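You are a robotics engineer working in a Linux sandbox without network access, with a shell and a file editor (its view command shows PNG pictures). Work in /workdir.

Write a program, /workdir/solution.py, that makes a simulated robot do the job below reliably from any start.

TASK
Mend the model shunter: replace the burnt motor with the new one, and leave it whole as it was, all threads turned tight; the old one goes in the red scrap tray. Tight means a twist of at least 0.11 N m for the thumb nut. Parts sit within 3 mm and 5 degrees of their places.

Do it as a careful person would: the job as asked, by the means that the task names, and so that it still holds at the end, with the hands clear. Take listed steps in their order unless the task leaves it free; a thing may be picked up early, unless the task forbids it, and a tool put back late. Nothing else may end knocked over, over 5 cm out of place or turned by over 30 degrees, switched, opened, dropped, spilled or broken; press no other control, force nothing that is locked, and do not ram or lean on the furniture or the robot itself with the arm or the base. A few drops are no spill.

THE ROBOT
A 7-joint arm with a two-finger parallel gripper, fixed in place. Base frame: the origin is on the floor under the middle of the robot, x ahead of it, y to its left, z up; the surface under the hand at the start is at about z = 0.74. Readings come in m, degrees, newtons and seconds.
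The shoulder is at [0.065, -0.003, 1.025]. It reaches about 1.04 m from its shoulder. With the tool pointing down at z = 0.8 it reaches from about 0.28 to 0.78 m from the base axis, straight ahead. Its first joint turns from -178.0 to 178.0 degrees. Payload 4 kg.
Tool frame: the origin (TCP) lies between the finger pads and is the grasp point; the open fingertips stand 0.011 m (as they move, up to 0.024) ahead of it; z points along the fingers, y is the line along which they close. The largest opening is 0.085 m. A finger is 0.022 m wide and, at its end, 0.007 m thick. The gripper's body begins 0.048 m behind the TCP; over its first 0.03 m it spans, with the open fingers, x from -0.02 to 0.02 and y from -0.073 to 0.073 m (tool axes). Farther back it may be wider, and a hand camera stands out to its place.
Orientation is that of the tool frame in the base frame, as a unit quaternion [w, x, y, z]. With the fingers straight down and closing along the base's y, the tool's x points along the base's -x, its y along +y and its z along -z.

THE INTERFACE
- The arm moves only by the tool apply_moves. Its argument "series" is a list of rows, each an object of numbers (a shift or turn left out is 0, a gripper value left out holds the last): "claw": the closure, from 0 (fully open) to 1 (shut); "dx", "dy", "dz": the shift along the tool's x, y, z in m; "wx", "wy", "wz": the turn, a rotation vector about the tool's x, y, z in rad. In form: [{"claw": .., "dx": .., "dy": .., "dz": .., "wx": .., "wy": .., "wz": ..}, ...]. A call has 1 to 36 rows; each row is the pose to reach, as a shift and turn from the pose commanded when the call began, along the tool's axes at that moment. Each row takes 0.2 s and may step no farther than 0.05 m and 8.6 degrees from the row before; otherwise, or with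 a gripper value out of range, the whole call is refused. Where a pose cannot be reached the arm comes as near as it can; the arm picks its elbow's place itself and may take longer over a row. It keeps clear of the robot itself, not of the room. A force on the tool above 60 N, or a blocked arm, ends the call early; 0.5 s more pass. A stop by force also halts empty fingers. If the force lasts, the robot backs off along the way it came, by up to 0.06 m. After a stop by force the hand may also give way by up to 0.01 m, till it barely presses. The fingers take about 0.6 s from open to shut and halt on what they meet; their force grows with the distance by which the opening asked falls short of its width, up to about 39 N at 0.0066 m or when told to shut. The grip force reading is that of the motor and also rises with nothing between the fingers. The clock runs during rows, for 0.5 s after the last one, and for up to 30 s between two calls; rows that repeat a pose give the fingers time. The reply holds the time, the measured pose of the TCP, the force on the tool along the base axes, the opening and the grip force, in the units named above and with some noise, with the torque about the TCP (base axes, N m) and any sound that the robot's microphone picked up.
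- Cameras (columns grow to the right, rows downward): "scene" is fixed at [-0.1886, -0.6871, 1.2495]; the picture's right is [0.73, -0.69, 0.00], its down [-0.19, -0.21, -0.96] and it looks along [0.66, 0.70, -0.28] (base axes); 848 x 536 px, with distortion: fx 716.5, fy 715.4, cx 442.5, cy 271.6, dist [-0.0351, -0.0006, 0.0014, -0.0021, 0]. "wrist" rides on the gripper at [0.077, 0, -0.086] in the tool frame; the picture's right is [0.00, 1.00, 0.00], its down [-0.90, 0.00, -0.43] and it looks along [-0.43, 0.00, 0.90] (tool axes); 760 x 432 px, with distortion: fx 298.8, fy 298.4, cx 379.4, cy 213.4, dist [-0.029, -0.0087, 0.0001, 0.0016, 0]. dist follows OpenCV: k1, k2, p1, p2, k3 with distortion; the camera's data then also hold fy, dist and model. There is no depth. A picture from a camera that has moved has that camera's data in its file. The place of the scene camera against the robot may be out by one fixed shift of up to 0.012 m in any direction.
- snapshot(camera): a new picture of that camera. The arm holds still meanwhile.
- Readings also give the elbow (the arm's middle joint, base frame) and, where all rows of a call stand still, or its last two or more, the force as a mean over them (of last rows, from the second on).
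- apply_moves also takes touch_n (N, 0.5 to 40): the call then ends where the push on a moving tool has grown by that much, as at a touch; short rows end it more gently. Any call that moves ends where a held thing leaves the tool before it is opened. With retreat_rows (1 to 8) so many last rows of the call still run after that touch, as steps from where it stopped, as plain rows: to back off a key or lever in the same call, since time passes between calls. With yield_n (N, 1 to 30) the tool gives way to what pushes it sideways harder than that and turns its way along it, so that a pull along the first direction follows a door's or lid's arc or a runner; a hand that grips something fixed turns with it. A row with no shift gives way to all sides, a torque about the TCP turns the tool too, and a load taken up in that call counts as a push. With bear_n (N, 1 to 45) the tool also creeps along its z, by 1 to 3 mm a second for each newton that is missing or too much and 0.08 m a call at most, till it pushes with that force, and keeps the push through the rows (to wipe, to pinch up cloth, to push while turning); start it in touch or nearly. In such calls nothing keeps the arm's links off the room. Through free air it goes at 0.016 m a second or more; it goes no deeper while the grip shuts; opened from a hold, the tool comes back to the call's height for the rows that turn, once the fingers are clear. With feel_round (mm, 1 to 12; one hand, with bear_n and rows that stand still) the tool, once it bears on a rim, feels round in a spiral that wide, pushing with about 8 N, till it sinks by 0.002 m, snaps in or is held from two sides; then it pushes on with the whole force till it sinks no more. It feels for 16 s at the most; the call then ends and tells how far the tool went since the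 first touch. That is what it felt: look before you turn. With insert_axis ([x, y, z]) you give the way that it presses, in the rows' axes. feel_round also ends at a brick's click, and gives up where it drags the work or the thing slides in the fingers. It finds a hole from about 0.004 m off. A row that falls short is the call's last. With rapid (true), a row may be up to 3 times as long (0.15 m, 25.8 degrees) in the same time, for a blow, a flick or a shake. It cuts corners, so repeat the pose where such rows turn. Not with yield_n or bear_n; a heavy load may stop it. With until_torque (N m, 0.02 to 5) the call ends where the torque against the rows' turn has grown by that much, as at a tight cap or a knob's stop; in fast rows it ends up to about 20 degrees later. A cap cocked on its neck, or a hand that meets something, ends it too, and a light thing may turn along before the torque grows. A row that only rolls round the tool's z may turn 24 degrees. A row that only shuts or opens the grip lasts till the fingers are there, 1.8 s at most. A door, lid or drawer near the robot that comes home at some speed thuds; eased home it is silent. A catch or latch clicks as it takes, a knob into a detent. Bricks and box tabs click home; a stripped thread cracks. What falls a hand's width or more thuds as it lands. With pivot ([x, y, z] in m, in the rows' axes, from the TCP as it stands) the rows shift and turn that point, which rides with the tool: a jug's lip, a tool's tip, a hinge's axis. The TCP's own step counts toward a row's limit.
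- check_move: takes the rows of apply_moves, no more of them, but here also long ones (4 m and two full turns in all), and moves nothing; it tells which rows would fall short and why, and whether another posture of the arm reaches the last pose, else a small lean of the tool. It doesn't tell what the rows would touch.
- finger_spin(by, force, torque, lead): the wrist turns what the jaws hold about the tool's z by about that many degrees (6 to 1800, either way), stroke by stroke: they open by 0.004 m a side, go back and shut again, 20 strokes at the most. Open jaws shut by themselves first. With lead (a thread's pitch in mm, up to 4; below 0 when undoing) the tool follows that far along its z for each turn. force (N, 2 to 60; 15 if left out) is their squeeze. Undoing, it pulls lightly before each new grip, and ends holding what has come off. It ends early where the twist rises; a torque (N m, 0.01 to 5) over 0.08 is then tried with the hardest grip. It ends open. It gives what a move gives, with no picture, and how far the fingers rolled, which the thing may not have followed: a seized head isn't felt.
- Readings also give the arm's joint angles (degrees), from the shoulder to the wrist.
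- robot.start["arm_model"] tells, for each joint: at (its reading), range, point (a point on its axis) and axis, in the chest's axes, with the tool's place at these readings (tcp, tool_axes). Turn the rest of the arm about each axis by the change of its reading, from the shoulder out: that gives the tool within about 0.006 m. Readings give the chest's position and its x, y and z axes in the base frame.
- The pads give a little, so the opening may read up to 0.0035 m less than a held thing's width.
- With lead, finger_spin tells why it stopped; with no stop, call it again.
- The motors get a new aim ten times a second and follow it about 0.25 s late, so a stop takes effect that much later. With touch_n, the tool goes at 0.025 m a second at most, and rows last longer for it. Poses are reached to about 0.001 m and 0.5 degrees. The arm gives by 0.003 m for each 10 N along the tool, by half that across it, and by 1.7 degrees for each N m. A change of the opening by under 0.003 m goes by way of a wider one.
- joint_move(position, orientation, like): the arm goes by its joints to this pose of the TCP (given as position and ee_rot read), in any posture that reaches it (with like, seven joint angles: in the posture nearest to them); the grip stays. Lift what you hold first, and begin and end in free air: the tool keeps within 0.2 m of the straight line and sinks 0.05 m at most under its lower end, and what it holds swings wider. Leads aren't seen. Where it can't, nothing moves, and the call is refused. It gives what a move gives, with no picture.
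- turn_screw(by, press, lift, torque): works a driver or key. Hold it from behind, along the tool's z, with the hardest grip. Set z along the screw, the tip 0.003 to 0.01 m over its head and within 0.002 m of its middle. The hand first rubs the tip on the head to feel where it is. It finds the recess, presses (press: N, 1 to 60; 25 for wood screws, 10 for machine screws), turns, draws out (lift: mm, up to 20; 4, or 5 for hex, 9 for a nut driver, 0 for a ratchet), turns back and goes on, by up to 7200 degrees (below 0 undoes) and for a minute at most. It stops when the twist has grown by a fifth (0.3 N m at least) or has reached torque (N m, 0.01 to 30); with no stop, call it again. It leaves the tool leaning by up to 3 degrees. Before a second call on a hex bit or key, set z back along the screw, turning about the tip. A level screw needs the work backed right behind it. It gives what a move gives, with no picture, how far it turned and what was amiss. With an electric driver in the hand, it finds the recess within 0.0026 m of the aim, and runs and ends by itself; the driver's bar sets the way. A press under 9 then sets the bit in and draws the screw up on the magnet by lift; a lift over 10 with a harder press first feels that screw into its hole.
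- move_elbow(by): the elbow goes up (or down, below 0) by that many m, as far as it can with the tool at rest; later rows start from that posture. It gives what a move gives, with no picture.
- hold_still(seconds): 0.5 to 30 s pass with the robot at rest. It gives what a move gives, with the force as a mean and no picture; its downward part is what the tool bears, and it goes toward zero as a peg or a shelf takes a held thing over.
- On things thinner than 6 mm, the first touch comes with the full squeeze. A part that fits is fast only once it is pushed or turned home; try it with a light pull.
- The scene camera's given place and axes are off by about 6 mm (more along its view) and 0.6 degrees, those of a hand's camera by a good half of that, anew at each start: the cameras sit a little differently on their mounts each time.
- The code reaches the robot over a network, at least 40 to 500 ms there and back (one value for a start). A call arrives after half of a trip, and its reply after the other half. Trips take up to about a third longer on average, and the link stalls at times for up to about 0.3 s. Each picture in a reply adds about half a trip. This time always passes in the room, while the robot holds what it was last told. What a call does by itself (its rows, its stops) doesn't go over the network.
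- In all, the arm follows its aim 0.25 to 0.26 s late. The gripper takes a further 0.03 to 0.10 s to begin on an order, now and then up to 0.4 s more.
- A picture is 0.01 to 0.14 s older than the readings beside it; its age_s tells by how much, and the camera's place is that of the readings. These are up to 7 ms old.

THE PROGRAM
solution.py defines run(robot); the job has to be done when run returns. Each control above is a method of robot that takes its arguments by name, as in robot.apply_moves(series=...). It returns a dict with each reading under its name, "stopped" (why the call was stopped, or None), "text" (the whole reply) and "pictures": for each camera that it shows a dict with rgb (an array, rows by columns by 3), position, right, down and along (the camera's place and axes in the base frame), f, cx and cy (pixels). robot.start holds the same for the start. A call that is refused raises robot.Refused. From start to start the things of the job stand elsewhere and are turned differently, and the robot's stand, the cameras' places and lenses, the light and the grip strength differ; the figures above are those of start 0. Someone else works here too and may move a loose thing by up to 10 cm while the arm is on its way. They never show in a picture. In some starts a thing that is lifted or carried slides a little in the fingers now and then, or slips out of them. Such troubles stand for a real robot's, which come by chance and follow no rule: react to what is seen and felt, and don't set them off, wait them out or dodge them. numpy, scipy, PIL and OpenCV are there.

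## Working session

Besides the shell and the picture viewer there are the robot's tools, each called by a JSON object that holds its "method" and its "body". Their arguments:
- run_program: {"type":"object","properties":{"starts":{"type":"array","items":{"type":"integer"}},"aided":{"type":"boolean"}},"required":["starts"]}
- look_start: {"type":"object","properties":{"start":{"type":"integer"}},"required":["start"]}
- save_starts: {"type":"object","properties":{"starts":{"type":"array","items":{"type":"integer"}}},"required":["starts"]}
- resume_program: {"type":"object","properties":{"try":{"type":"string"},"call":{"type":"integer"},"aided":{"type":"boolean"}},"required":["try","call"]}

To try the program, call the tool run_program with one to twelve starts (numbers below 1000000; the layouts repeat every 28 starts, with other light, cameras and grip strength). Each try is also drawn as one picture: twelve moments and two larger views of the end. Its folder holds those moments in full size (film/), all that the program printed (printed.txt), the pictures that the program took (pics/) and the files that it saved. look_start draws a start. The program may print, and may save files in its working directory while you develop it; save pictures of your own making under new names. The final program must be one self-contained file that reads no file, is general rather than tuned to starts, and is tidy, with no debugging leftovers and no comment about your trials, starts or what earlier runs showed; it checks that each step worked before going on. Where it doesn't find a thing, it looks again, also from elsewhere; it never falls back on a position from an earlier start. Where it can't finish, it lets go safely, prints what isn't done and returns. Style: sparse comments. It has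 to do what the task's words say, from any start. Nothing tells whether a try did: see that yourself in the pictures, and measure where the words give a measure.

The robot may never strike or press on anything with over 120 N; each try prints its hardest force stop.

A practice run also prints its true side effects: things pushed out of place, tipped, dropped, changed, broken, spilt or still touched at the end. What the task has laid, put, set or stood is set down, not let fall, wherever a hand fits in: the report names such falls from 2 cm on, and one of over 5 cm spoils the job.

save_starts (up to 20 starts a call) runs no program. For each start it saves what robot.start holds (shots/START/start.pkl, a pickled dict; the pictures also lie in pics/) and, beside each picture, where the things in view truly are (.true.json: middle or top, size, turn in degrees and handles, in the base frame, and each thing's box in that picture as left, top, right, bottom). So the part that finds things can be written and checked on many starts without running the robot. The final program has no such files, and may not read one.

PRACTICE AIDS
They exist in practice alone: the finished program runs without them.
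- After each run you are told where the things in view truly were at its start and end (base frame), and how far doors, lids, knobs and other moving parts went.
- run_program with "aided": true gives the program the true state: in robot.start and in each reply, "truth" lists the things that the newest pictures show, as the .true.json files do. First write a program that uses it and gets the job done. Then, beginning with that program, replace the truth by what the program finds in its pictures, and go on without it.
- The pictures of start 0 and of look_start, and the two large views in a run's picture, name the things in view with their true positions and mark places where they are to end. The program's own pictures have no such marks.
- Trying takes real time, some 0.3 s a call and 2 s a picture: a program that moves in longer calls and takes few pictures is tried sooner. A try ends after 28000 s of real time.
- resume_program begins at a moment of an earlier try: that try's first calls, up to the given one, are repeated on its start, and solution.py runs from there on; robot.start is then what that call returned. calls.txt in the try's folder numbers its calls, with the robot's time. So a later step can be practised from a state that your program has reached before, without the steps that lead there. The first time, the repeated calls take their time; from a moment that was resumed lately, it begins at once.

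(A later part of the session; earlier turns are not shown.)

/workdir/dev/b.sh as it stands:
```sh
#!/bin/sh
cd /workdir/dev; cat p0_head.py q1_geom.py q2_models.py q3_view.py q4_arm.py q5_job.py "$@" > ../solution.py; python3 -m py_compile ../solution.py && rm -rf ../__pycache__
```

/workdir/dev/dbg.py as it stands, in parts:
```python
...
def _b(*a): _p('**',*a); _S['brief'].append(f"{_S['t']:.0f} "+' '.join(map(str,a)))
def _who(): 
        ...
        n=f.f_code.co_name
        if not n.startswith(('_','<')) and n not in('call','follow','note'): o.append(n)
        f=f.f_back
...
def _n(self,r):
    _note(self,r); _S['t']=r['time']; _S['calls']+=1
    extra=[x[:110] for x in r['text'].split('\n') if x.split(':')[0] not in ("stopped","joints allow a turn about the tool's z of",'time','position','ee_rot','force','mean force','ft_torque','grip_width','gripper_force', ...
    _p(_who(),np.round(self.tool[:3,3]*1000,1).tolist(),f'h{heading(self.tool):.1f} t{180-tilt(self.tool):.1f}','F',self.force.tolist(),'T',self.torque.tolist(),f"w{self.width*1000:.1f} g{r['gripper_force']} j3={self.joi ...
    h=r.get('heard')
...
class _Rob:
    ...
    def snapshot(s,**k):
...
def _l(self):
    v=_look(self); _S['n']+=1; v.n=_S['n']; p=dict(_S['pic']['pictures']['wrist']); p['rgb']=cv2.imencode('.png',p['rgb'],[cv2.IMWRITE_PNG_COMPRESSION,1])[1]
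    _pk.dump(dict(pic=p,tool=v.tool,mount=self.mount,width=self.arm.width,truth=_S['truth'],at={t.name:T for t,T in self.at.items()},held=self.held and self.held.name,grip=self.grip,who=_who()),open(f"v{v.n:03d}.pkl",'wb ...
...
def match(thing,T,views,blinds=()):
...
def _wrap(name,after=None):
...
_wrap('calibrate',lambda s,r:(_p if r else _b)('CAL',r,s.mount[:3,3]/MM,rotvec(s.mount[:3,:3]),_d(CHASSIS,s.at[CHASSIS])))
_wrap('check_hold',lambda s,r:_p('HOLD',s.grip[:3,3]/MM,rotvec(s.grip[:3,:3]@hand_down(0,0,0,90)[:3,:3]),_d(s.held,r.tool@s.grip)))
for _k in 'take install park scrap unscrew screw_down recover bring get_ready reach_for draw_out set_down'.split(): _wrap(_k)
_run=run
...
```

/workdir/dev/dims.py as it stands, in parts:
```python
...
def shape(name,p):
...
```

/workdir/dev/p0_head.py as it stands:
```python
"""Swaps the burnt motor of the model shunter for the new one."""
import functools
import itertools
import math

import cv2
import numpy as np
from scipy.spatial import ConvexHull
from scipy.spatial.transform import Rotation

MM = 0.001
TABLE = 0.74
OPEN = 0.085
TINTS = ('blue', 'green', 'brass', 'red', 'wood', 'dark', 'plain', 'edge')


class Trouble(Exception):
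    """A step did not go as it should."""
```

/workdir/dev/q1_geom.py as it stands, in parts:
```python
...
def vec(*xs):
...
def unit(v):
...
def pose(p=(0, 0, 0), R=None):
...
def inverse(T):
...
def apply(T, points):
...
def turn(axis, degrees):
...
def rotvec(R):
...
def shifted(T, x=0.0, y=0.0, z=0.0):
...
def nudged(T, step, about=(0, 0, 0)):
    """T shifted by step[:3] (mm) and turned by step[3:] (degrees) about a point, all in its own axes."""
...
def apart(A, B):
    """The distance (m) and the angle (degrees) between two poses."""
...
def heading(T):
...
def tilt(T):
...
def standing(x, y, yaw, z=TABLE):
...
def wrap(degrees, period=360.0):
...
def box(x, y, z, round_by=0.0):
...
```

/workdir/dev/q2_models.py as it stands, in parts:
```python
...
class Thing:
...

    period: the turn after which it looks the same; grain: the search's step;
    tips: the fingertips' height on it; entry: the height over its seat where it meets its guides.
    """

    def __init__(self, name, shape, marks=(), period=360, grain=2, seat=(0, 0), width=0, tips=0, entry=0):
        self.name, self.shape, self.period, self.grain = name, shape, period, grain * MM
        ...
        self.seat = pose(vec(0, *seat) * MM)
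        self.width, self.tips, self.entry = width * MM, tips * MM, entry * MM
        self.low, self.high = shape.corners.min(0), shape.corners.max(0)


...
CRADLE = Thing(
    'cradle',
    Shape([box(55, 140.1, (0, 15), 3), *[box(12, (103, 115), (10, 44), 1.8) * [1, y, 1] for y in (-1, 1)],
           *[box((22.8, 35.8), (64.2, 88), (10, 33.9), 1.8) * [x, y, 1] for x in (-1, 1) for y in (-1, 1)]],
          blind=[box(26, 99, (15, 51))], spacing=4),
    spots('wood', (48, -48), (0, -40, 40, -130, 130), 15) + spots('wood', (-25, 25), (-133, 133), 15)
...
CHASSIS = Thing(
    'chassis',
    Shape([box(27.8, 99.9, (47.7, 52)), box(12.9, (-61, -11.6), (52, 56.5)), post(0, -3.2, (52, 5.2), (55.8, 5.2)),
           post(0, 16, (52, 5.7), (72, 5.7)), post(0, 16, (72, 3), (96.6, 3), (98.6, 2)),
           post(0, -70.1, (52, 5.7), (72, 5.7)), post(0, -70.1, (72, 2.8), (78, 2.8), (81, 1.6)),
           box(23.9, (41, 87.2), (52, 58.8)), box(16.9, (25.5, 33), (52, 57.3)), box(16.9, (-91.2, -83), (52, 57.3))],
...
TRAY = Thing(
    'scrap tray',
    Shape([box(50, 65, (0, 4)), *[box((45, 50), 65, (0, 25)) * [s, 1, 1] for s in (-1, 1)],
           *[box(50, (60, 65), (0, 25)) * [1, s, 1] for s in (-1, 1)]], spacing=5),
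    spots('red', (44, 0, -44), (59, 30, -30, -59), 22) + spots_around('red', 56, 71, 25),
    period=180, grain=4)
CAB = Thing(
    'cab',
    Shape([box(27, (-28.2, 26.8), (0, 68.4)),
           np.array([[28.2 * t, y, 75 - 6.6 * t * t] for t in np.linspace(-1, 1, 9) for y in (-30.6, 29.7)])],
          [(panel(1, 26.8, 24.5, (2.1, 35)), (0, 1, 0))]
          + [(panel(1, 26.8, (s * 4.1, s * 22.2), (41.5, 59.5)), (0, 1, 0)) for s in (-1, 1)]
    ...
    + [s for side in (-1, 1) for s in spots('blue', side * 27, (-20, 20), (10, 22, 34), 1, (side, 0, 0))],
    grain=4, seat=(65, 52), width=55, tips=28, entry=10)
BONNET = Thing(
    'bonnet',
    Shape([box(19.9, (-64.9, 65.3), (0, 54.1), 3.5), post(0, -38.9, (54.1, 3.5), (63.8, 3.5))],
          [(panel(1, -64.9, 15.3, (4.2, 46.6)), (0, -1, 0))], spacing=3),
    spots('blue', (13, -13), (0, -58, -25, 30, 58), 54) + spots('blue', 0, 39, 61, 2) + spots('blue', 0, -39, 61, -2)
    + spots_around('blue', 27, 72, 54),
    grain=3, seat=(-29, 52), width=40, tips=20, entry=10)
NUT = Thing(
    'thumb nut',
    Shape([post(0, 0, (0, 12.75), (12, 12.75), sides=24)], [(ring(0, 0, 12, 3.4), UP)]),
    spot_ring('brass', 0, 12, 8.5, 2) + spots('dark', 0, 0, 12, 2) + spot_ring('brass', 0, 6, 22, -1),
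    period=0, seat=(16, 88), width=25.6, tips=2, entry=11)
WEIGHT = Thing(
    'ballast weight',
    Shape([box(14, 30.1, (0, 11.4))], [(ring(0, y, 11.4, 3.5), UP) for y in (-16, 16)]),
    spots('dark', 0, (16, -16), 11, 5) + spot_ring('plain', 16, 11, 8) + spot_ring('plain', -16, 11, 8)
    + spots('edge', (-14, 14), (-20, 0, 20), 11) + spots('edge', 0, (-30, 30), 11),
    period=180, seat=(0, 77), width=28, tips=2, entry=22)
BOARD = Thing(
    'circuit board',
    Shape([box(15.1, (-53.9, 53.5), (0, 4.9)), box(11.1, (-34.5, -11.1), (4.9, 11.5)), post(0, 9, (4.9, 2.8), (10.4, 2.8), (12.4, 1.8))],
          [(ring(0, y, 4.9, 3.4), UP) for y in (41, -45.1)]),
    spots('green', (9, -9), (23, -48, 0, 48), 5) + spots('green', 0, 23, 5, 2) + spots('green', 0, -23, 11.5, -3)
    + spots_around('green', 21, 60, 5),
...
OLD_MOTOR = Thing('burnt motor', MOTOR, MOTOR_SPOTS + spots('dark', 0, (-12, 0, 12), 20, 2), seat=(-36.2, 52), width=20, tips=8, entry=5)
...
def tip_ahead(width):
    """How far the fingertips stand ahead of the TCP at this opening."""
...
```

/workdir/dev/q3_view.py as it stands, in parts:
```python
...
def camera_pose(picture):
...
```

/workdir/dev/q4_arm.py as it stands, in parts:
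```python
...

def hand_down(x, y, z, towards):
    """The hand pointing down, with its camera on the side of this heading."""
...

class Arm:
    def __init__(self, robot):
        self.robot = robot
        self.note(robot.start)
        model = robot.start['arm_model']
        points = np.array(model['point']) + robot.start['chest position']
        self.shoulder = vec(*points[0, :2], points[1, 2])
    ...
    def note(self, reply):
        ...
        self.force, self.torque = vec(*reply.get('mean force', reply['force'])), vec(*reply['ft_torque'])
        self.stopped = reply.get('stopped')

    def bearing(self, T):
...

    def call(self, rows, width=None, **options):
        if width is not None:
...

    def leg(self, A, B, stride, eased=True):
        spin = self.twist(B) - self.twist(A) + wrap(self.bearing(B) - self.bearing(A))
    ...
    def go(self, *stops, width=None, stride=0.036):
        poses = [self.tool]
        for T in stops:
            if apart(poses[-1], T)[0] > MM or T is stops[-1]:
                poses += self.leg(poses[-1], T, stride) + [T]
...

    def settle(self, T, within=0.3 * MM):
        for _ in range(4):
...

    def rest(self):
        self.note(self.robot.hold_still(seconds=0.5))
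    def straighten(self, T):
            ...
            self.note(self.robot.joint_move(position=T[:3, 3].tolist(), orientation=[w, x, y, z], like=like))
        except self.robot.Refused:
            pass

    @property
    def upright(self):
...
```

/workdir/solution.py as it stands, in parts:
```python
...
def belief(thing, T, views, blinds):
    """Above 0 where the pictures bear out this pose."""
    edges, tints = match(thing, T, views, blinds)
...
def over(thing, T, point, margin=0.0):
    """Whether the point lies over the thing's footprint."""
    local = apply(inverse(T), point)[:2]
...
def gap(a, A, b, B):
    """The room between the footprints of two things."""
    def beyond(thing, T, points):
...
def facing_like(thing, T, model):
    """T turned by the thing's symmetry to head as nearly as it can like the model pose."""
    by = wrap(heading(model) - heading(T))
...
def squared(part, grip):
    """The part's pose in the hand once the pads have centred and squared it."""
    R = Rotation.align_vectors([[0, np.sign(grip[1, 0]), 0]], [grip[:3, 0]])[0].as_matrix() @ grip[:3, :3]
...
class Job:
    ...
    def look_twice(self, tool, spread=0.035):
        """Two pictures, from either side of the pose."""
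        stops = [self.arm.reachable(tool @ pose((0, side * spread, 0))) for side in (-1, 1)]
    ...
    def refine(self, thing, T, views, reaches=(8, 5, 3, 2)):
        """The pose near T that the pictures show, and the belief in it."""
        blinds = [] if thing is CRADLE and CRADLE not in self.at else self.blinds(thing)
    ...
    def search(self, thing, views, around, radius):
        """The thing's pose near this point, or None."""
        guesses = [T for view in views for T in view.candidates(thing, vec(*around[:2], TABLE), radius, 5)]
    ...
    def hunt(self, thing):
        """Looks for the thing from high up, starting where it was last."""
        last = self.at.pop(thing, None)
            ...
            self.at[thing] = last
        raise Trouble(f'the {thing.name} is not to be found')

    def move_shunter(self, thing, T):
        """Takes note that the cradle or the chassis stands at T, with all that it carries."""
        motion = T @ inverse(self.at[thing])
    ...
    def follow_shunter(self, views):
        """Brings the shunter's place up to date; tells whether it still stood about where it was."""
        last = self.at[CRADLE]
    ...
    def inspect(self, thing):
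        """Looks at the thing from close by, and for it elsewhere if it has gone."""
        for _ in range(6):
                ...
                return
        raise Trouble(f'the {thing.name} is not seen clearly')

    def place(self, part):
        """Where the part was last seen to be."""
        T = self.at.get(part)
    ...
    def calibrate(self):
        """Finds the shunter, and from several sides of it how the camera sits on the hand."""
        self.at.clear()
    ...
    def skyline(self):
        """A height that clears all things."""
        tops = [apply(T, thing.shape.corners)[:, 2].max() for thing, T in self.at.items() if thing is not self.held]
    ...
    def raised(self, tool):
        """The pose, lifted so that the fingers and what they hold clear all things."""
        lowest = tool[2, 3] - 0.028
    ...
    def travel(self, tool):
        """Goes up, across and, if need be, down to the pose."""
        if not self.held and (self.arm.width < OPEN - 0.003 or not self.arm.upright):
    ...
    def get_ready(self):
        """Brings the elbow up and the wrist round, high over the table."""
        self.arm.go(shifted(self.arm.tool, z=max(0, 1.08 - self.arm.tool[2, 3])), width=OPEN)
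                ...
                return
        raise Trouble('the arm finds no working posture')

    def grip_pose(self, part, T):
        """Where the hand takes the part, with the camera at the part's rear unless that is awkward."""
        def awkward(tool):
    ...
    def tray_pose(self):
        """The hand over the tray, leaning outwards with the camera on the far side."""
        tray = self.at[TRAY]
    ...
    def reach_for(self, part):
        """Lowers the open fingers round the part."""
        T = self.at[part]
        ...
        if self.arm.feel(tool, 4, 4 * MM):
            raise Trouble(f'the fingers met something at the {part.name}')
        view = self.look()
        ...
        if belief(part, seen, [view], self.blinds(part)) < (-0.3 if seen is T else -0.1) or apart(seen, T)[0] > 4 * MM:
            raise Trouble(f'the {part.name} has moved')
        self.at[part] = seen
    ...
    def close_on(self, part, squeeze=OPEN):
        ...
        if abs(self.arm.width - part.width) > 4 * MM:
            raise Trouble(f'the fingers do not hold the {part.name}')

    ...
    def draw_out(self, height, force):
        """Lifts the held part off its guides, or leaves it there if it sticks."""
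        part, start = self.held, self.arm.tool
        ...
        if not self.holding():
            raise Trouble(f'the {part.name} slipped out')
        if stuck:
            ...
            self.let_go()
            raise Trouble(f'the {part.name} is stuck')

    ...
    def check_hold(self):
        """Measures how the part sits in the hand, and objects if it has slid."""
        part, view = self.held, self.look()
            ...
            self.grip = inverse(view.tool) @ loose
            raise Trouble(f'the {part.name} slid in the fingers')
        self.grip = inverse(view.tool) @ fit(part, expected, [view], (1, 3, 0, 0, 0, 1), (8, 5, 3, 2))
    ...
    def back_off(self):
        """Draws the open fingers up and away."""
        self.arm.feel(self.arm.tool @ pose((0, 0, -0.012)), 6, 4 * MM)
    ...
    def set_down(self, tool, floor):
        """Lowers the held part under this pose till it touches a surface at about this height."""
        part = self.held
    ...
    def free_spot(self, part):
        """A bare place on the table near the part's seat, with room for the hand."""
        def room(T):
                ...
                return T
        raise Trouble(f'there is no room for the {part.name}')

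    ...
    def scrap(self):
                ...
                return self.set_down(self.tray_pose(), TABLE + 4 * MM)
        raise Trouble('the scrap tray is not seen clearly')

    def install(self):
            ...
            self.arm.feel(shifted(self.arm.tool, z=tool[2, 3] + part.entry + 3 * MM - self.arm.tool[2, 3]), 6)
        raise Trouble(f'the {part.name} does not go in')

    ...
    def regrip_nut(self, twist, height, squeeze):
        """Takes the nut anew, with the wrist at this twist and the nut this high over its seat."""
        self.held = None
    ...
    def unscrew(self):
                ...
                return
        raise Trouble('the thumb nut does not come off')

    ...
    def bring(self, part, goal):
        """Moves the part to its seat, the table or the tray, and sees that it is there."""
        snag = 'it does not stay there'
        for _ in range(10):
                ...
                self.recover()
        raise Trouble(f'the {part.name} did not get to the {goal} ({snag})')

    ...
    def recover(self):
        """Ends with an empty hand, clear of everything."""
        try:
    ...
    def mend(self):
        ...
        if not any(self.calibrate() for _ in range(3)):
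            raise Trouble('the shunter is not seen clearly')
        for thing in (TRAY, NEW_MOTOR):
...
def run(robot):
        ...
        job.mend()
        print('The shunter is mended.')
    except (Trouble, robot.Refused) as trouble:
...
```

```bash
cd /workdir/dev; cp q4_arm.py old_q4.py; cp q5_job.py old_q5.py; python3 - <<'EOF'
s=open('q4_arm.py').read()
s=s.replace("""        self.note(robot.start)
        model""","""        self.note(robot.start)
        self.aim, self.doubt = self.tool, 1.0
        model""")
s=s.replace("""        self.stopped = reply.get('stopped')
""","""        self.stopped, self.heard = reply.get('stopped'), str(reply.get('heard'))
""")
old=s[s.index("    def call(self"):s.index("    def leg(self")]
new='''    def call(self, steps, width=None, **options):
        """Runs steps from the commanded pose; tells whether something stopped the arm."""
        rows = [dict(zip(ROW, [*step[:3, 3].tolist(), *np.radians(turned).tolist()])) for step, turned in steps]
        if width is not None:
            rows = [dict(row, claw=1 - float(width) / OPEN) for row in rows]
        self.note(self.robot.apply_moves(series=rows, **options))
        self.track(steps[-1][0], 'yield_n' in options or 'bear_n' in options)
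        return bool(self.stopped)

    def track(self, step, pliant):
        """Keeps up an estimate of the commanded pose, about which the measured one scatters."""
        planned = self.aim @ step
        distance, angle = apart(planned, self.tool)
        if self.stopped or pliant or distance > 3 * MM or angle > 1.5:
            self.aim, self.doubt = self.tool, 0.1 if self.stopped else 1.0
        elif not np.allclose(step, np.eye(4)):
            self.doubt += 0.05 + (np.linalg.norm(step[:3, 3]) / 0.12) ** 2
            self.doubt /= self.doubt + 1
            miss = inverse(planned) @ self.tool
            self.aim = nudged(planned, self.doubt * np.append(miss[:3, 3] / MM, rotvec(miss[:3, :3])))

    def follow(self, poses, width=None, **options):
        while poses:
            steps = [(step, rotvec(step[:3, :3])) for step in inverse(self.aim) @ poses[:36]]
            steps = list(itertools.takewhile(lambda pair: np.linalg.norm(pair[1]) < 170, steps))
            if self.call(steps, width, **options):
                return True
            poses = poses[len(steps):]
            if poses and apart(self.aim, poses[0])[0] > 0.049:
                raise Trouble('the arm fell short')
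        return False

'''
s=s.replace(old,new)
s=s.replace("        poses = [self.tool]\n        for T in stops:\n            if apart(poses[-1], T)[0] > MM or T is stops[-1]:","        poses = [self.aim]\n        for T in stops:\n            if apart(poses[-1], T)[0] > 2.5 * MM or T is stops[-1]:")
old=s[s.index("    def settle(self"):s.index("    def rest(self")]
new='''    def settle(self, T):
        for _ in range(3):
            if apart(self.tool, T)[0] > 0.8 * MM:
                self.go(T)

    def feel(self, T, force, stride=2 * MM, **options):
        """Moves gently towards the pose; tells whether it met something on the way."""
        return self.follow(self.leg(self.aim, T, stride, eased=False), touch_n=force, **options)

    def roll(self, degrees, rise=0.0, pace=12, **options):
        """Turns the hand about its axis, anticlockwise as seen from above; gives the turn made."""
        before = heading(self.tool)
        shares = np.linspace(0, 1, 1 + max(1, math.ceil(abs(degrees) / pace)))[1:]
        self.call([(pose((0, 0, -rise * s), turn('z', -degrees * s)), (0, 0, -degrees * s)) for s in shares], **options)
        return degrees / 2 + wrap(heading(self.tool) - before - degrees / 2)

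    def grip(self, width):
        self.call([STILL], width)

    def press(self, force):
        self.call([STILL] * 10, bear_n=force, yield_n=1.5)

'''
s=s.replace(old,new)
s=s.replace("""        except self.robot.Refused:
            pass
""","""        except self.robot.Refused:
            return
        self.aim, self.doubt = self.tool, 1.0
""")
s=s.replace("""def hand_down(""","""ROW = ('dx', 'dy', 'dz', 'wx', 'wy', 'wz')
STILL = (np.eye(4), (0, 0, 0))


def hand_down(""")
open('q4_arm.py','w').write(s)

s=open('q2_models.py').read()
s=s.replace("""    tips: the fingertips' height on it; entry: the height over its seat where it meets its guides.
""","""    tips: the fingertips' height on it; entry: the height over its seat where it meets its guides;
    bay: how far towards the robot and along the shunter it is put aside.
""")
s=s.replace("width=0, tips=0, entry=0):","width=0, tips=0, entry=0, bay=(0, 0)):")
s=s.replace("self.width, self.tips, self.entry = width * MM, tips * MM, entry * MM","self.width, self.tips, self.entry, self.bay = width * MM, tips * MM, entry * MM, vec(*bay) * MM")
s=s.replace("width=55, tips=28, entry=10)","width=55, tips=28, entry=10, bay=(200, 220))").replace("width=40, tips=20, entry=10)","width=40, tips=20, entry=10, bay=(220, 120))")
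open('q2_models.py','w').write(s)
EOF
cat > q5_job.py <<'EOF'


# ---------------------------------------------------------------- the job

FLAT = (4, 4, 0, 0, 0, 5)
FREE = (4, 4, 5, 6, 2, 8)
SNUG = (1, 1, 0, 0, 0, 0.5)
SURVEY = [(0.55, y, 1.02, 90) for y in (0.0, 0.22, -0.22, 0.44, -0.44)] + [(0.45, y, 1.08, 100 * y) for y in (0.0, 0.3, -0.3)]
THREAD = 6 * MM
PITCH = 1 * MM
TIGHT = 0.16
STEPS = ([(part, 'table') for part in (CAB, BONNET, NUT, WEIGHT, BOARD)] + [(OLD_MOTOR, 'tray')]
         + [(part, 'seat') for part in (NEW_MOTOR, BOARD, WEIGHT, NUT, BONNET, CAB)])


def belief(thing, T, views, blinds):
    """Above 0 where the pictures bear out this pose."""
    edges, tints = match(thing, T, views, blinds)
    return min(edges + tints / 2 - 0.7, edges - 0.3, tints - 0.15)


def over(thing, T, point, margin=0.0):
    """Whether the point lies over the thing's footprint."""
    local = apply(inverse(T), point)[:2]
    return bool((local > thing.low[:2] - margin).all() and (local < thing.high[:2] + margin).all())


def gap(a, A, b, B):
    """The room between the footprints of two things."""
    def beyond(thing, T, points):
        local = apply(inverse(T), points)[:, :2]
        return max((local.min(0) - thing.high[:2]).max(), (thing.low[:2] - local.max(0)).max())
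    return max(beyond(a, A, apply(B, b.shape.corners)), beyond(b, B, apply(A, a.shape.corners)))


def facing_like(thing, T, model):
    """T turned by the thing's symmetry to head as nearly as it can like the model pose."""
    by = wrap(heading(model) - heading(T))
    return T @ pose(R=turn('z', thing.period * round(by / thing.period) if thing.period else by))


def squared(part, grip):
    """The part's pose in the hand once the pads have centred and squared it."""
    R = Rotation.align_vectors([[0, np.sign(grip[1, 0]), 0]], [grip[:3, 0]])[0].as_matrix() @ grip[:3, :3]
    point = vec(0, 0, part.tips)
    return pose(apply(grip, point) * [1, 0, 1] - R @ point, R)


class Job:
    def __init__(self, robot):
        self.robot, self.arm = robot, Arm(robot)
        self.mount = inverse(self.arm.tool) @ camera_pose(robot.start['pictures']['wrist'])
        self.at = {}
        self.held, self.grip = None, None
        self.surveys, self.blocked = [], []
        self.loose = set()
        self.todo = list(STEPS)

    # ------------------------------------------------------------ looking

    def look(self):
        self.arm.rest()
        picture = self.robot.snapshot(camera='wrist')['pictures']['wrist']
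        if self.holding():
            self.at[self.held] = self.arm.tool @ self.grip
        return View(picture, self.arm.tool, self.mount, self.arm.width)

    def look_twice(self, tool, spread=0.03):
        """Two pictures, from either side of the pose."""
        stops = [self.arm.reachable(tool @ pose((side * spread / 1.5 - 0.01, side * spread, 0))) for side in (-1, 1)]
        views = []
        for stop in sorted(stops, key=lambda T: apart(T, self.arm.tool)[0]):
            self.travel(stop)
            views.append(self.look())
        return views

    def blinds(self, thing):
        return [(other.shape, T) for other, T in self.at.items() if other is not thing]

    def aboard(self, T):
        return CHASSIS in self.at and T[2, 3] > TABLE + 0.03 and over(CHASSIS, self.at[CHASSIS], T[:3, 3], 0.01)

    def seat(self, part):
        return self.at[CHASSIS] @ part.seat

    def refine(self, thing, T, views, reaches=(12, 8, 5, 3, 2)):
        """The pose near T that the pictures show, and the belief in it."""
        blinds = [] if thing is CRADLE and CRADLE not in self.at else self.blinds(thing)
        if thing.width:
            T = fit(thing, T, views, FREE, reaches, blinds)
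            down = abs(T[2, 3] - TABLE) < 2.5 * MM
            if tilt(T) < (8 if down else 4):
                T = fit(thing, standing(*T[:2, 3], heading(T), TABLE if down else T[2, 3]), views, FLAT, (3, 2), blinds)
        else:
            T = fit(thing, T, views, FLAT, reaches, blinds)
        return T, belief(thing, T, views, blinds)

    def search(self, thing, views, around, radius):
        """The thing's pose near this point, or None."""
        guesses = [T for view in views for T in view.candidates(thing, vec(*around[:2], TABLE), radius, 5)]
        if thing.width:
            middle = self.at[CHASSIS][:3, 3] + vec(0, 0, thing.seat[2, 3])
            guesses = [T for T in guesses if not over(CHASSIS, self.at[CHASSIS], T[:3, 3])]
            if thing is not NEW_MOTOR or self.place(OLD_MOTOR) != 'seat':
                guesses += [T for T in views[0].candidates(thing, middle, 0.11, 4) if self.aboard(T)]
        found = [self.refine(thing, T, views) for T in guesses]
        found = [(T, trust) for T, trust in found if trust > 0 and self.possible(thing, T)]
        return max(found, key=lambda pair: pair[1])[0] if found else None

    def possible(self, thing, T):
        twin = {OLD_MOTOR: NEW_MOTOR, NEW_MOTOR: OLD_MOTOR}.get(thing)
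        if twin in self.at and apart(T, self.at[twin])[0] < 0.015:
            return False
        return -4 * MM < apply(T, thing.shape.corners)[:, 2].min() - TABLE < (0.11 if self.aboard(T) else 0.02)

    def hunt(self, thing):
        """Looks for the thing from high up, starting where it was last."""
        last = self.at.pop(thing, None)
        try:
            for x, y, z, towards in sorted(SURVEY, key=lambda s: (s[3] != 90, 0 if last is None else abs(s[1] - last[1, 3]))):
                views = self.look_twice(hand_down(x, y, z, towards), 0.04)
                self.surveys.append(views)
                T = self.search(thing, views, (x, y), 0.42)
                if T is not None:
                    return T if last is None else facing_like(thing, T, last)
        finally:
            if last is not None:
                self.at[thing] = last
        raise Trouble(f'the {thing.name} is not to be found')

    def move_shunter(self, thing, T):
        """Takes note that the cradle or the chassis stands at T, with all that it carries."""
        motion = T @ inverse(self.at[thing])
        for other in [o for o, P in self.at.items() if o in (thing, CHASSIS) or (o is not self.held and self.aboard(P))]:
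            self.at[other] = motion @ self.at[other]

    def follow_shunter(self, views):
        """Brings the shunter's place up to date; tells whether it still stood about where it was."""
        last = self.at[CRADLE]
        T, trust = self.refine(CRADLE, last, views, (8, 5, 3, 2))
        seen = trust > (-0.2 if self.held else 0)
        self.move_shunter(CRADLE, T if seen else self.hunt(CRADLE))
        if seen:
            self.move_shunter(CHASSIS, fit(CHASSIS, self.at[CHASSIS], views, SNUG, (4, 3, 2), self.blinds(CHASSIS)))
        return seen and apart(T, last)[0] < 4 * MM

    def inspect(self, thing):
        """Looks at the thing from close by, and for it elsewhere if it has gone."""
        for _ in range(6):
            views = self.look_twice(self.viewpoint(thing))
            if self.aboard(self.at[thing]) and not self.follow_shunter(views):
                continue
            last, blinds = self.at[thing], self.blinds(thing)
            T, trust = max((self.refine(thing, nudged(last, (0, along, 0, 0, 0, 0)), views) for along in (0, -3, 3)),
                           key=lambda pair: pair[1])
            if self.place(thing) == 'seat':
                near = fit(thing, self.seat(thing), views, SNUG, (3, 2), blinds)
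                doubt = belief(thing, near, views, blinds)
                if doubt > max(0, trust - 0.08) or (thing is OLD_MOTOR and doubt > -0.3):
                    T, trust = near, 1
            if trust <= 0:
                T = self.search(thing, views, last[:3, 3], 0.14)
            self.at[thing] = self.hunt(thing) if T is None else facing_like(thing, T, last)
            if T is not None and apart(self.at[thing], last)[0] < 5 * MM and apart(self.at[thing], last)[1] < 20:
                return
        raise Trouble(f'the {thing.name} is not seen clearly')

    def place(self, part):
        """Where the part was last seen to be."""
        T = self.at.get(part)
        if T is None or not part.width:
            return 'unknown'
        distance, angle = apart(facing_like(part, T, self.seat(part)), self.seat(part))
        if distance < 2.2 * MM and angle < 3:
            return 'seat'
        if TRAY in self.at and all(over(TRAY, self.at[TRAY], p, -3 * MM) for p in apply(T, part.shape.corners)):
            return 'tray'
        clear = gap(part, T, CRADLE, self.at[CRADLE]) > 0.01
        return 'table' if clear and tilt(T) < 1 and T[2, 3] < TABLE + MM else 'astray'

    def calibrate(self):
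        """Finds the shunter, and from several sides of it how the camera sits on the hand."""
        self.at.clear()
        cradle = self.hunt(CRADLE)
        ways = [cradle, cradle @ pose(R=turn('z', 180))]
        cradle = max(ways, key=lambda T: sum(match(part, T @ part.seat, self.surveys[-1])[1] for part in (CAB, BONNET)))
        self.at = {CRADLE: cradle, CHASSIS: cradle, CAB: cradle @ CAB.seat, BONNET: cradle @ BONNET.seat}
        views, middle = [], apply(cradle, (0, 0, 0.06))
        for twist, lean in ((90, 0), (90, -20), (145, -20), (0, 0), (-90, -20), (-90, 0)):
            tool = hand_down(*middle, self.arm.bearing(cradle) + twist) @ pose(R=turn('y', lean)) @ pose((-0.02, 0, -0.145))
            self.travel(self.arm.reachable(tool))
            views.append(self.look())

        def arrange(x):
            chassis = nudged(cradle, x[6:12])
            return nudged(self.mount, x[:6]), {CRADLE: nudged(chassis, x[12:]), CHASSIS: chassis,
                                               CAB: chassis @ CAB.seat, BONNET: chassis @ BONNET.seat}

        def layout(x):
            mount, at = arrange(x)
            return [(view, view.tool @ mount, thing.shape, T, [(o.shape, P) for o, P in at.items() if o is not thing])
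                    for view in views for thing, T in at.items()]

        slack = [4, 4, 4, 0.5, 0.5, 0.5, *FLAT, 0.5, 0.5, 0, 0, 0, 0.3]
        mount, self.at = arrange(solve(layout, slack, (16, 12, 8, 6, 4, 3, 2, 2)))
        for view in views:
            view.camera = view.tool @ mount
        if min(match(thing, self.at[thing], [view], self.blinds(thing))[0] for view in views for thing in (CRADLE, BONNET)) < 0.3:
            return False
        self.mount = mount
        for view in itertools.chain(*self.surveys):
            view.camera = view.tool @ mount
        self.at.update({part: self.seat(part) for part in (NUT, WEIGHT, BOARD, OLD_MOTOR)})
        return True

    # ------------------------------------------------------------ moving about

    def skyline(self):
        """A height that clears all things."""
        tops = [apply(T, thing.shape.corners)[:, 2].max() for thing, T in self.at.items() if thing is not self.held]
        return max(tops, default=TABLE + 0.14) + 0.01

    def raised(self, tool):
        """The pose, lifted so that the fingers and what they hold clear all things."""
        lowest = tool[2, 3] - 0.028
        if self.held:
            lowest = min(lowest, apply(tool @ self.grip, self.held.shape.corners)[:, 2].min())
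        return self.arm.reachable(shifted(tool, z=max(0, self.skyline() - lowest)))

    def travel(self, tool):
        """Goes up, across and, if need be, down to the pose."""
        if not self.held and (self.arm.width < OPEN - 0.003 or not self.arm.upright):
            self.arm.go(self.raised(self.arm.tool))
            if not self.arm.upright:
                self.arm.go(self.arm.reachable(shifted(self.arm.tool, z=max(0, 0.96 - self.arm.tool[2, 3]))))
                self.arm.straighten(self.arm.tool)
        self.arm.go(self.raised(self.arm.tool), self.raised(tool), tool, width=None if self.held else OPEN)

    def get_ready(self):
        """Brings the elbow up and the wrist round, high over the table."""
        self.arm.go(shifted(self.arm.tool, z=max(0, 1.08 - self.arm.tool[2, 3])), width=OPEN)
        for x, z in ((0.48, 1.08), (0.38, 1.13), (0.48, 1.08), (0.32, 1.2), (0.48, 1.08)):
            self.arm.straighten(hand_down(x, 0, z, 90))
            if self.arm.upright and abs(self.arm.twist(self.arm.tool) - 90) < 10:
                return
        raise Trouble('the arm finds no working posture')

    def grip_pose(self, part, T):
        """Where the hand takes the part, with the camera at the part's rear unless that is awkward."""
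        def awkward(tool):
            camera = apply(tool, (0.09, 0, -0.08))
            behind = (camera - self.at[CRADLE][:3, 3]) @ (turn('z', 90 * round(self.arm.bearing(self.at[CRADLE]) / 90)))[:, 0]
            return 2 * (abs(self.arm.twist(tool)) > 150) + (behind > 0.14) + (camera[2] < TABLE + 0.09)
        ways = [self.arm.reachable(T @ hand_down(0, 0, part.tips + tip_ahead(part.width), side)) for side in (90, -90)]
        tool = min(ways, key=awkward)
        reach = part.width / 2 + 0.016
        tips = apply(tool, box(0.011, reach, (0, tip_ahead(part.width))))
        return shifted(tool, z=max(0, TABLE + 0.7 * MM - tips[:, 2].min()))

    def tray_pose(self):
        """The hand over the tray, leaning outwards with the camera on the far side."""
        tray = self.at[TRAY]
        return self.arm.reachable(hand_down(*tray[:2, 3], TABLE + 0.036, self.arm.bearing(tray)) @ pose((-0.014, 0, 0)), 15)

    def viewpoint(self, thing):
        if thing is TRAY or self.place(thing) == 'tray':
            return self.raised(shifted(self.tray_pose() @ pose((-0.06, 0, 0)), z=0.13))
        tool = self.grip_pose(thing, self.at[thing])
        return self.raised(hand_down(*tool[:2, 3], tool[2, 3] + 0.06, heading(tool)))

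    # ------------------------------------------------------------ taking

    def reach_for(self, part):
        """Lowers the open fingers round the part."""
        T = self.at[part]
        tool = self.grip_pose(part, T)
        above = tool @ pose((0, 0, part.tips - part.high[2] - 0.008))
        self.travel(self.raised(above))
        self.arm.go(above, width=min(OPEN, part.width + 0.018))
        if self.arm.feel(tool, 4, 4 * MM):
            raise Trouble(f'the fingers met something at the {part.name}')
        view = self.look()
        seen = T if part is OLD_MOTOR and self.aboard(T) else fit(part, T, [view], FLAT, (8, 5, 3, 2), self.blinds(part))
        if belief(part, seen, [view], self.blinds(part)) < (-0.3 if seen is T else -0.1) or apart(seen, T)[0] > 4 * MM:
            raise Trouble(f'the {part.name} has moved')
        self.at[part] = seen
        self.arm.settle(self.grip_pose(part, seen))

    def close_on(self, part, squeeze=OPEN):
        self.arm.grip(max(0.0, part.width - squeeze))
        if abs(self.arm.width - part.width) > 4 * MM:
            raise Trouble(f'the fingers do not hold the {part.name}')

    def take(self, part):
        T = self.at[part]
        self.reach_for(part)
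        if part is NUT and apart(T, self.seat(NUT))[0] < THREAD + 2 * MM:
            self.unscrew()
        else:
            self.close_on(part)
            self.held, self.grip = part, squared(part, inverse(self.arm.tool) @ self.at[part])
        self.draw_out(part.entry + 0.006 if self.aboard(T) else 0.012, 14 if part is CAB else 6)

    def draw_out(self, height, force):
        """Lifts the held part off its guides, or leaves it there if it sticks."""
        part, start = self.held, self.arm.tool
        stuck = self.arm.feel(shifted(start, z=height), force)
        if stuck and self.holding():
            stuck = self.arm.feel(shifted(self.arm.tool, z=height), force, yield_n=2)
        self.arm.rest()
        self.keep_hold(part)
        if stuck or self.arm.force[2] < -3.5:
            self.arm.feel(start, force + 4)
            self.let_go()
            raise Trouble(f'the {part.name} is stuck')

    def holding(self):
        """Whether the hand still has its part; if not, the part is taken to be under it."""
        if self.held and self.arm.width < self.held.width - 5 * MM:
            part, self.held = self.held, None
            T = self.arm.tool @ self.grip
            self.at[part] = standing(*T[:2, 3], heading(T), self.seat(part)[2, 3] if self.aboard(T) else TABLE)
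        return self.held is not None

    def keep_hold(self, part):
        if not self.holding():
            raise Trouble(f'the {part.name} slipped out')

    def check_hold(self):
        """Measures how the part sits in the hand, and objects if it has slid."""
        part, view = self.held, self.look()
        self.keep_hold(part)
        level = fit(part, view.tool @ self.grip, [view], (1, 4, 0, 0, 0, 1), (12, 8, 5, 3, 2))
        loose = fit(part, level, [view], (1, 3, 3, 6, 0, 1), (8, 5, 3, 2))
        slide = inverse(level) @ loose
        if abs(slide[2, 3]) > 3 * MM or tilt(slide) > 6 or belief(part, loose, [view], []) < -0.1:
            self.grip = inverse(view.tool) @ loose
            raise Trouble(f'the {part.name} slid in the fingers')
        self.grip = inverse(view.tool) @ level
        return view

    # ------------------------------------------------------------ putting

    def let_go(self):
        part, self.held = self.held, None
        self.at[part] = self.arm.tool @ self.grip
        self.arm.grip(min(OPEN, part.width + 0.018))

    def back_off(self):
        """Draws the open fingers up and away."""
        self.arm.feel(self.arm.tool @ pose((0, 0, -0.012)), 6, 4 * MM)
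        self.arm.go(self.raised(self.arm.tool))

    def set_down(self, tool, floor):
        """Lowers the held part under this pose till it touches a surface at about this height."""
        part = self.held
        tool = shifted(tool, z=floor - apply(tool @ self.grip, part.shape.corners)[:, 2].min())
        self.arm.go(shifted(tool, z=0.03))
        if not self.arm.feel(shifted(tool, z=5 * MM), 2.5, 5 * MM):
            self.arm.feel(shifted(tool, z=-0.012), 2.5, 1.5 * MM)
        self.keep_hold(part)
        self.let_go()
        self.at[part] = standing(*self.at[part][:2, 3], heading(self.at[part]), floor)
        self.back_off()

    def free_spot(self, part):
        """A bare place on the table near the part's seat, with room for the hand."""
        def room(T):
            return min(gap(part, T, thing, P) - (0.06 if max(part.high[2], thing.high[2]) > 0.05 else 0.04)
                       for thing, P in self.at.items() if thing is not part and not self.aboard(P))

        def bare(T):
            points = apply(T, np.mgrid[-1:1:7j, -1:1:9j, 0:1].reshape(3, -1).T * (part.high + 0.025))
            shown = [np.minimum(view.tint(TINTS.index('plain'), points), -view.tint(TINTS.index('edge'), points))
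                     for view in itertools.chain(*self.surveys)]
            return (np.max(shown, axis=0) > 0).all()

        seat = self.seat(part)
        wish = apply(seat, (0, part.bay[1], 0))[:2] - part.bay[0] * unit(seat[:2, 3])
        places = [standing(x, y, heading(seat)) for x in np.arange(0.34, 0.64, 0.01) for y in np.arange(-0.4, 0.48, 0.01)
                  if 0.36 < math.hypot(x, y) < 0.68]
        for T in sorted(places, key=lambda T: np.linalg.norm(T[:2, 3] - wish)):
            if room(T) > 0 and bare(T):
                return T
        raise Trouble(f'there is no room for the {part.name}')

    def park(self):
        part = self.held
        spot = self.free_spot(part)
        self.travel(self.raised(spot @ inverse(self.grip)))
        with contextlib.suppress(Trouble):
            self.check_hold()
        self.keep_hold(part)
        self.set_down(spot @ inverse(self.grip), TABLE)

    def scrap(self):
        part = self.held
        for _ in range(4):
            self.travel(self.viewpoint(TRAY))
            T, trust = self.refine(TRAY, self.at[TRAY], [self.look()], (16, 10, 6, 3, 2))
            self.keep_hold(part)
            self.at[TRAY] = T if trust > 0 else self.hunt(TRAY)
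            if trust > 0:
                self.travel(self.raised(self.tray_pose()))
                return self.set_down(self.tray_pose(), TABLE + 4 * MM)
        raise Trouble('the scrap tray is not seen clearly')

    def install(self):
        part = self.held
        for _ in range(4):
            self.travel(self.raised(self.seat(part) @ pose((0, 3 * MM * (part is CAB), 0)) @ inverse(self.grip)))
            if self.follow_shunter([self.check_hold()]):
                break
        else:
            raise Trouble('the shunter is not seen clearly')
        for aside in (0, 1, -1, 2, -2):
            if self.insert(self.seat(part) @ pose((0, aside * MM, 0)) @ inverse(self.grip)):
                if part is NUT:
                    self.screw_down()
                else:
                    self.let_go()
                self.at[part] = self.seat(part)
                return self.back_off()
        raise Trouble(f'the {part.name} does not go in')

    def insert(self, home):
        """Lowers the held part on to its guides; draws it out again unless the hand gets home."""
        part, above = self.held, shifted(home, z=self.held.entry + 3 * MM)
        depth = home[2, 3] + (THREAD if part is NUT else 0)
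        if self.arm.feel(above, 4, 4 * MM):
            self.keep_hold(part)
            raise Trouble(f'something is in the way of the {part.name}')
        self.arm.feel(shifted(home, z=depth - home[2, 3] - 4 * MM), 4, 1.5 * MM)
        self.keep_hold(part)
        if self.arm.tool[2, 3] > depth + MM or part is CAB:
            self.arm.press(14 if part is CAB else 5)
            self.keep_hold(part)
        if self.arm.tool[2, 3] < depth + 1.5 * MM:
            return True
        self.arm.feel(shifted(self.arm.tool, z=above[2, 3] - self.arm.tool[2, 3]), 14 if part is CAB else 6)
        self.keep_hold(part)
        return False

    # ------------------------------------------------------------ the thumb nut

    def regrip_nut(self, twist, height, squeeze):
        """Takes the nut anew, with the wrist at this twist and the nut this high over its seat."""
        self.arm.grip(NUT.width + 0.012)
        back = 30 * round((twist - self.arm.twist(self.arm.tool)) / 30)
        if back:
            self.arm.roll(back, pace=20)
        self.at[NUT] = standing(*self.at[NUT][:2, 3], heading(self.arm.aim) - 90, self.seat(NUT)[2, 3] + np.clip(height, 0, THREAD))
        self.arm.settle(self.at[NUT] @ hand_down(0, 0, NUT.tips + tip_ahead(NUT.width), 90))
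        self.close_on(NUT, squeeze)

    def unscrew(self):
        self.loose.add(NUT)
        height = max(0.0, self.at[NUT][2, 3] - self.seat(NUT)[2, 3])
        for stroke in range(22):
            self.regrip_nut(-90, height, OPEN)
            start, late = self.arm.tool, height > THREAD - 0.8 * PITCH
            height += PITCH / 360 * self.arm.roll(180, PITCH / 2 + 2 * MM * late, until_torque=0.15 if late and stroke else 0.4)
            if late and not self.arm.feel(shifted(self.arm.tool, z=8 * MM), 3) and self.arm.tool[2, 3] > start[2, 3] + 6 * MM:
                self.held, self.grip = NUT, squared(NUT, inverse(start) @ self.at[NUT])
                return
        raise Trouble('the thumb nut does not come off')

    def screw_down(self):
        """Runs the nut down in a light grip, which slips before the thread can suffer, then tightens it."""
        self.at[NUT], self.held = self.arm.tool @ self.grip, None
        self.close_on(NUT, 2.5 * MM)
        height = THREAD
        for stroke in range(20):
            height += PITCH / 360 * self.arm.roll(-180, -PITCH / 2 - MM * (stroke < 2), until_torque=0.08)
            self.at[NUT] = self.seat(NUT)
            if (self.arm.stopped or height < -0.4 * PITCH) and self.tighten(height):
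                break
            self.regrip_nut(90, height, 2.5 * MM)
        self.arm.grip(NUT.width + 0.012)

    def tighten(self, height):
        """Turns the nut slowly in a firm grip; tells whether it came to a stop."""
        self.regrip_nut(90, height, OPEN)
        self.arm.rest()
        slack = self.arm.torque[2]
        self.arm.roll(-60, pace=1.7, until_torque=TIGHT)
        if not self.arm.stopped:
            return False
        self.arm.rest()
        if self.arm.torque[2] - slack > 0.12 and height < 1.5 * PITCH:
            self.loose.discard(NUT)
        return NUT not in self.loose or height >= 1.5 * PITCH

    # ------------------------------------------------------------ the whole

    def bring(self, part, goal):
        """Moves the part to its seat, the table or the tray, and sees that it is there."""
        snag = 'it does not stay there'
        for _ in range(10):
            try:
                self.inspect(part)
                place = self.place(part)
                if place == goal and not (goal == 'seat' and part in self.loose):
                    return
                self.take(part)
                if goal == 'tray':
                    self.scrap()
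                elif goal == 'table' or place != 'table':
                    self.park()
                else:
                    self.install()
            except Trouble as trouble:
                snag = trouble
                self.recover()
        raise Trouble(f'the {part.name} did not get to the {goal} ({snag})')

    def recover(self):
        """Ends with an empty hand, clear of everything."""
        for _ in range(2):
            with contextlib.suppress(Trouble):
                if self.holding():
                    return self.park()
        if self.holding():
            self.arm.feel(shifted(self.arm.tool, z=TABLE - self.arm.tool[2, 3]), 2.5, 4 * MM)
            self.let_go()
        self.arm.grip(min(OPEN, max(self.arm.width + 0.008, 0.03)))
        self.back_off()

    def mend(self):
        self.get_ready()
        if not any(self.calibrate() for _ in range(3)):
            raise Trouble('the shunter is not seen clearly')
        for thing in (TRAY, NEW_MOTOR):
            self.at[thing] = self.hunt(thing)
        while self.todo:
            self.bring(*self.todo[0])
            del self.todo[0]
        self.travel(hand_down(0.5, 0, 1.02, 90))


def run(robot):
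    job = Job(robot)
    try:
        job.mend()
        print('The shunter is mended.')
    except (Trouble, robot.Refused) as trouble:
        with contextlib.suppress(Trouble, robot.Refused):
            job.recover()
        print(f'Stopped: {trouble}. Not done:', ', '.join(f'{part.name} to the {goal}' for part, goal in job.todo) or 'nothing')
EOF
sed -i 's/^import functools/import contextlib\nimport functools/' p0_head.py
python3 - <<'EOF'
s=open('/workdir/dev/dbg.py').read()
s=s.replace("if n not in","if n not in").replace("n not in('call','follow','note')","n not in('call','follow','note','track')")
s=s.replace("'take install park","'take install insert tighten park")
s=s.replace("""extra=[x[:110] for x in r['text'].split('\\n') if x.split(':')[0] not in ("stopped",""","""extra=[x[:110] for x in r['text'].split('\\n') if not x.startswith('stopped') and x.split(':')[0] not in ("stopped",""")
s=s.replace("_wrap('check_hold'","_wrap('tighten',lambda s,r,h:_b('TIGHTEN',r,round(h/MM,2),s.arm.torque,NUT in s.loose))\n_wrap('check_hold'").replace("install insert tighten park","install insert park")
open('/workdir/dev/dbg.py','w').write(s)
EOF
./b.sh dbg.py && echo built
```

```text
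built
```

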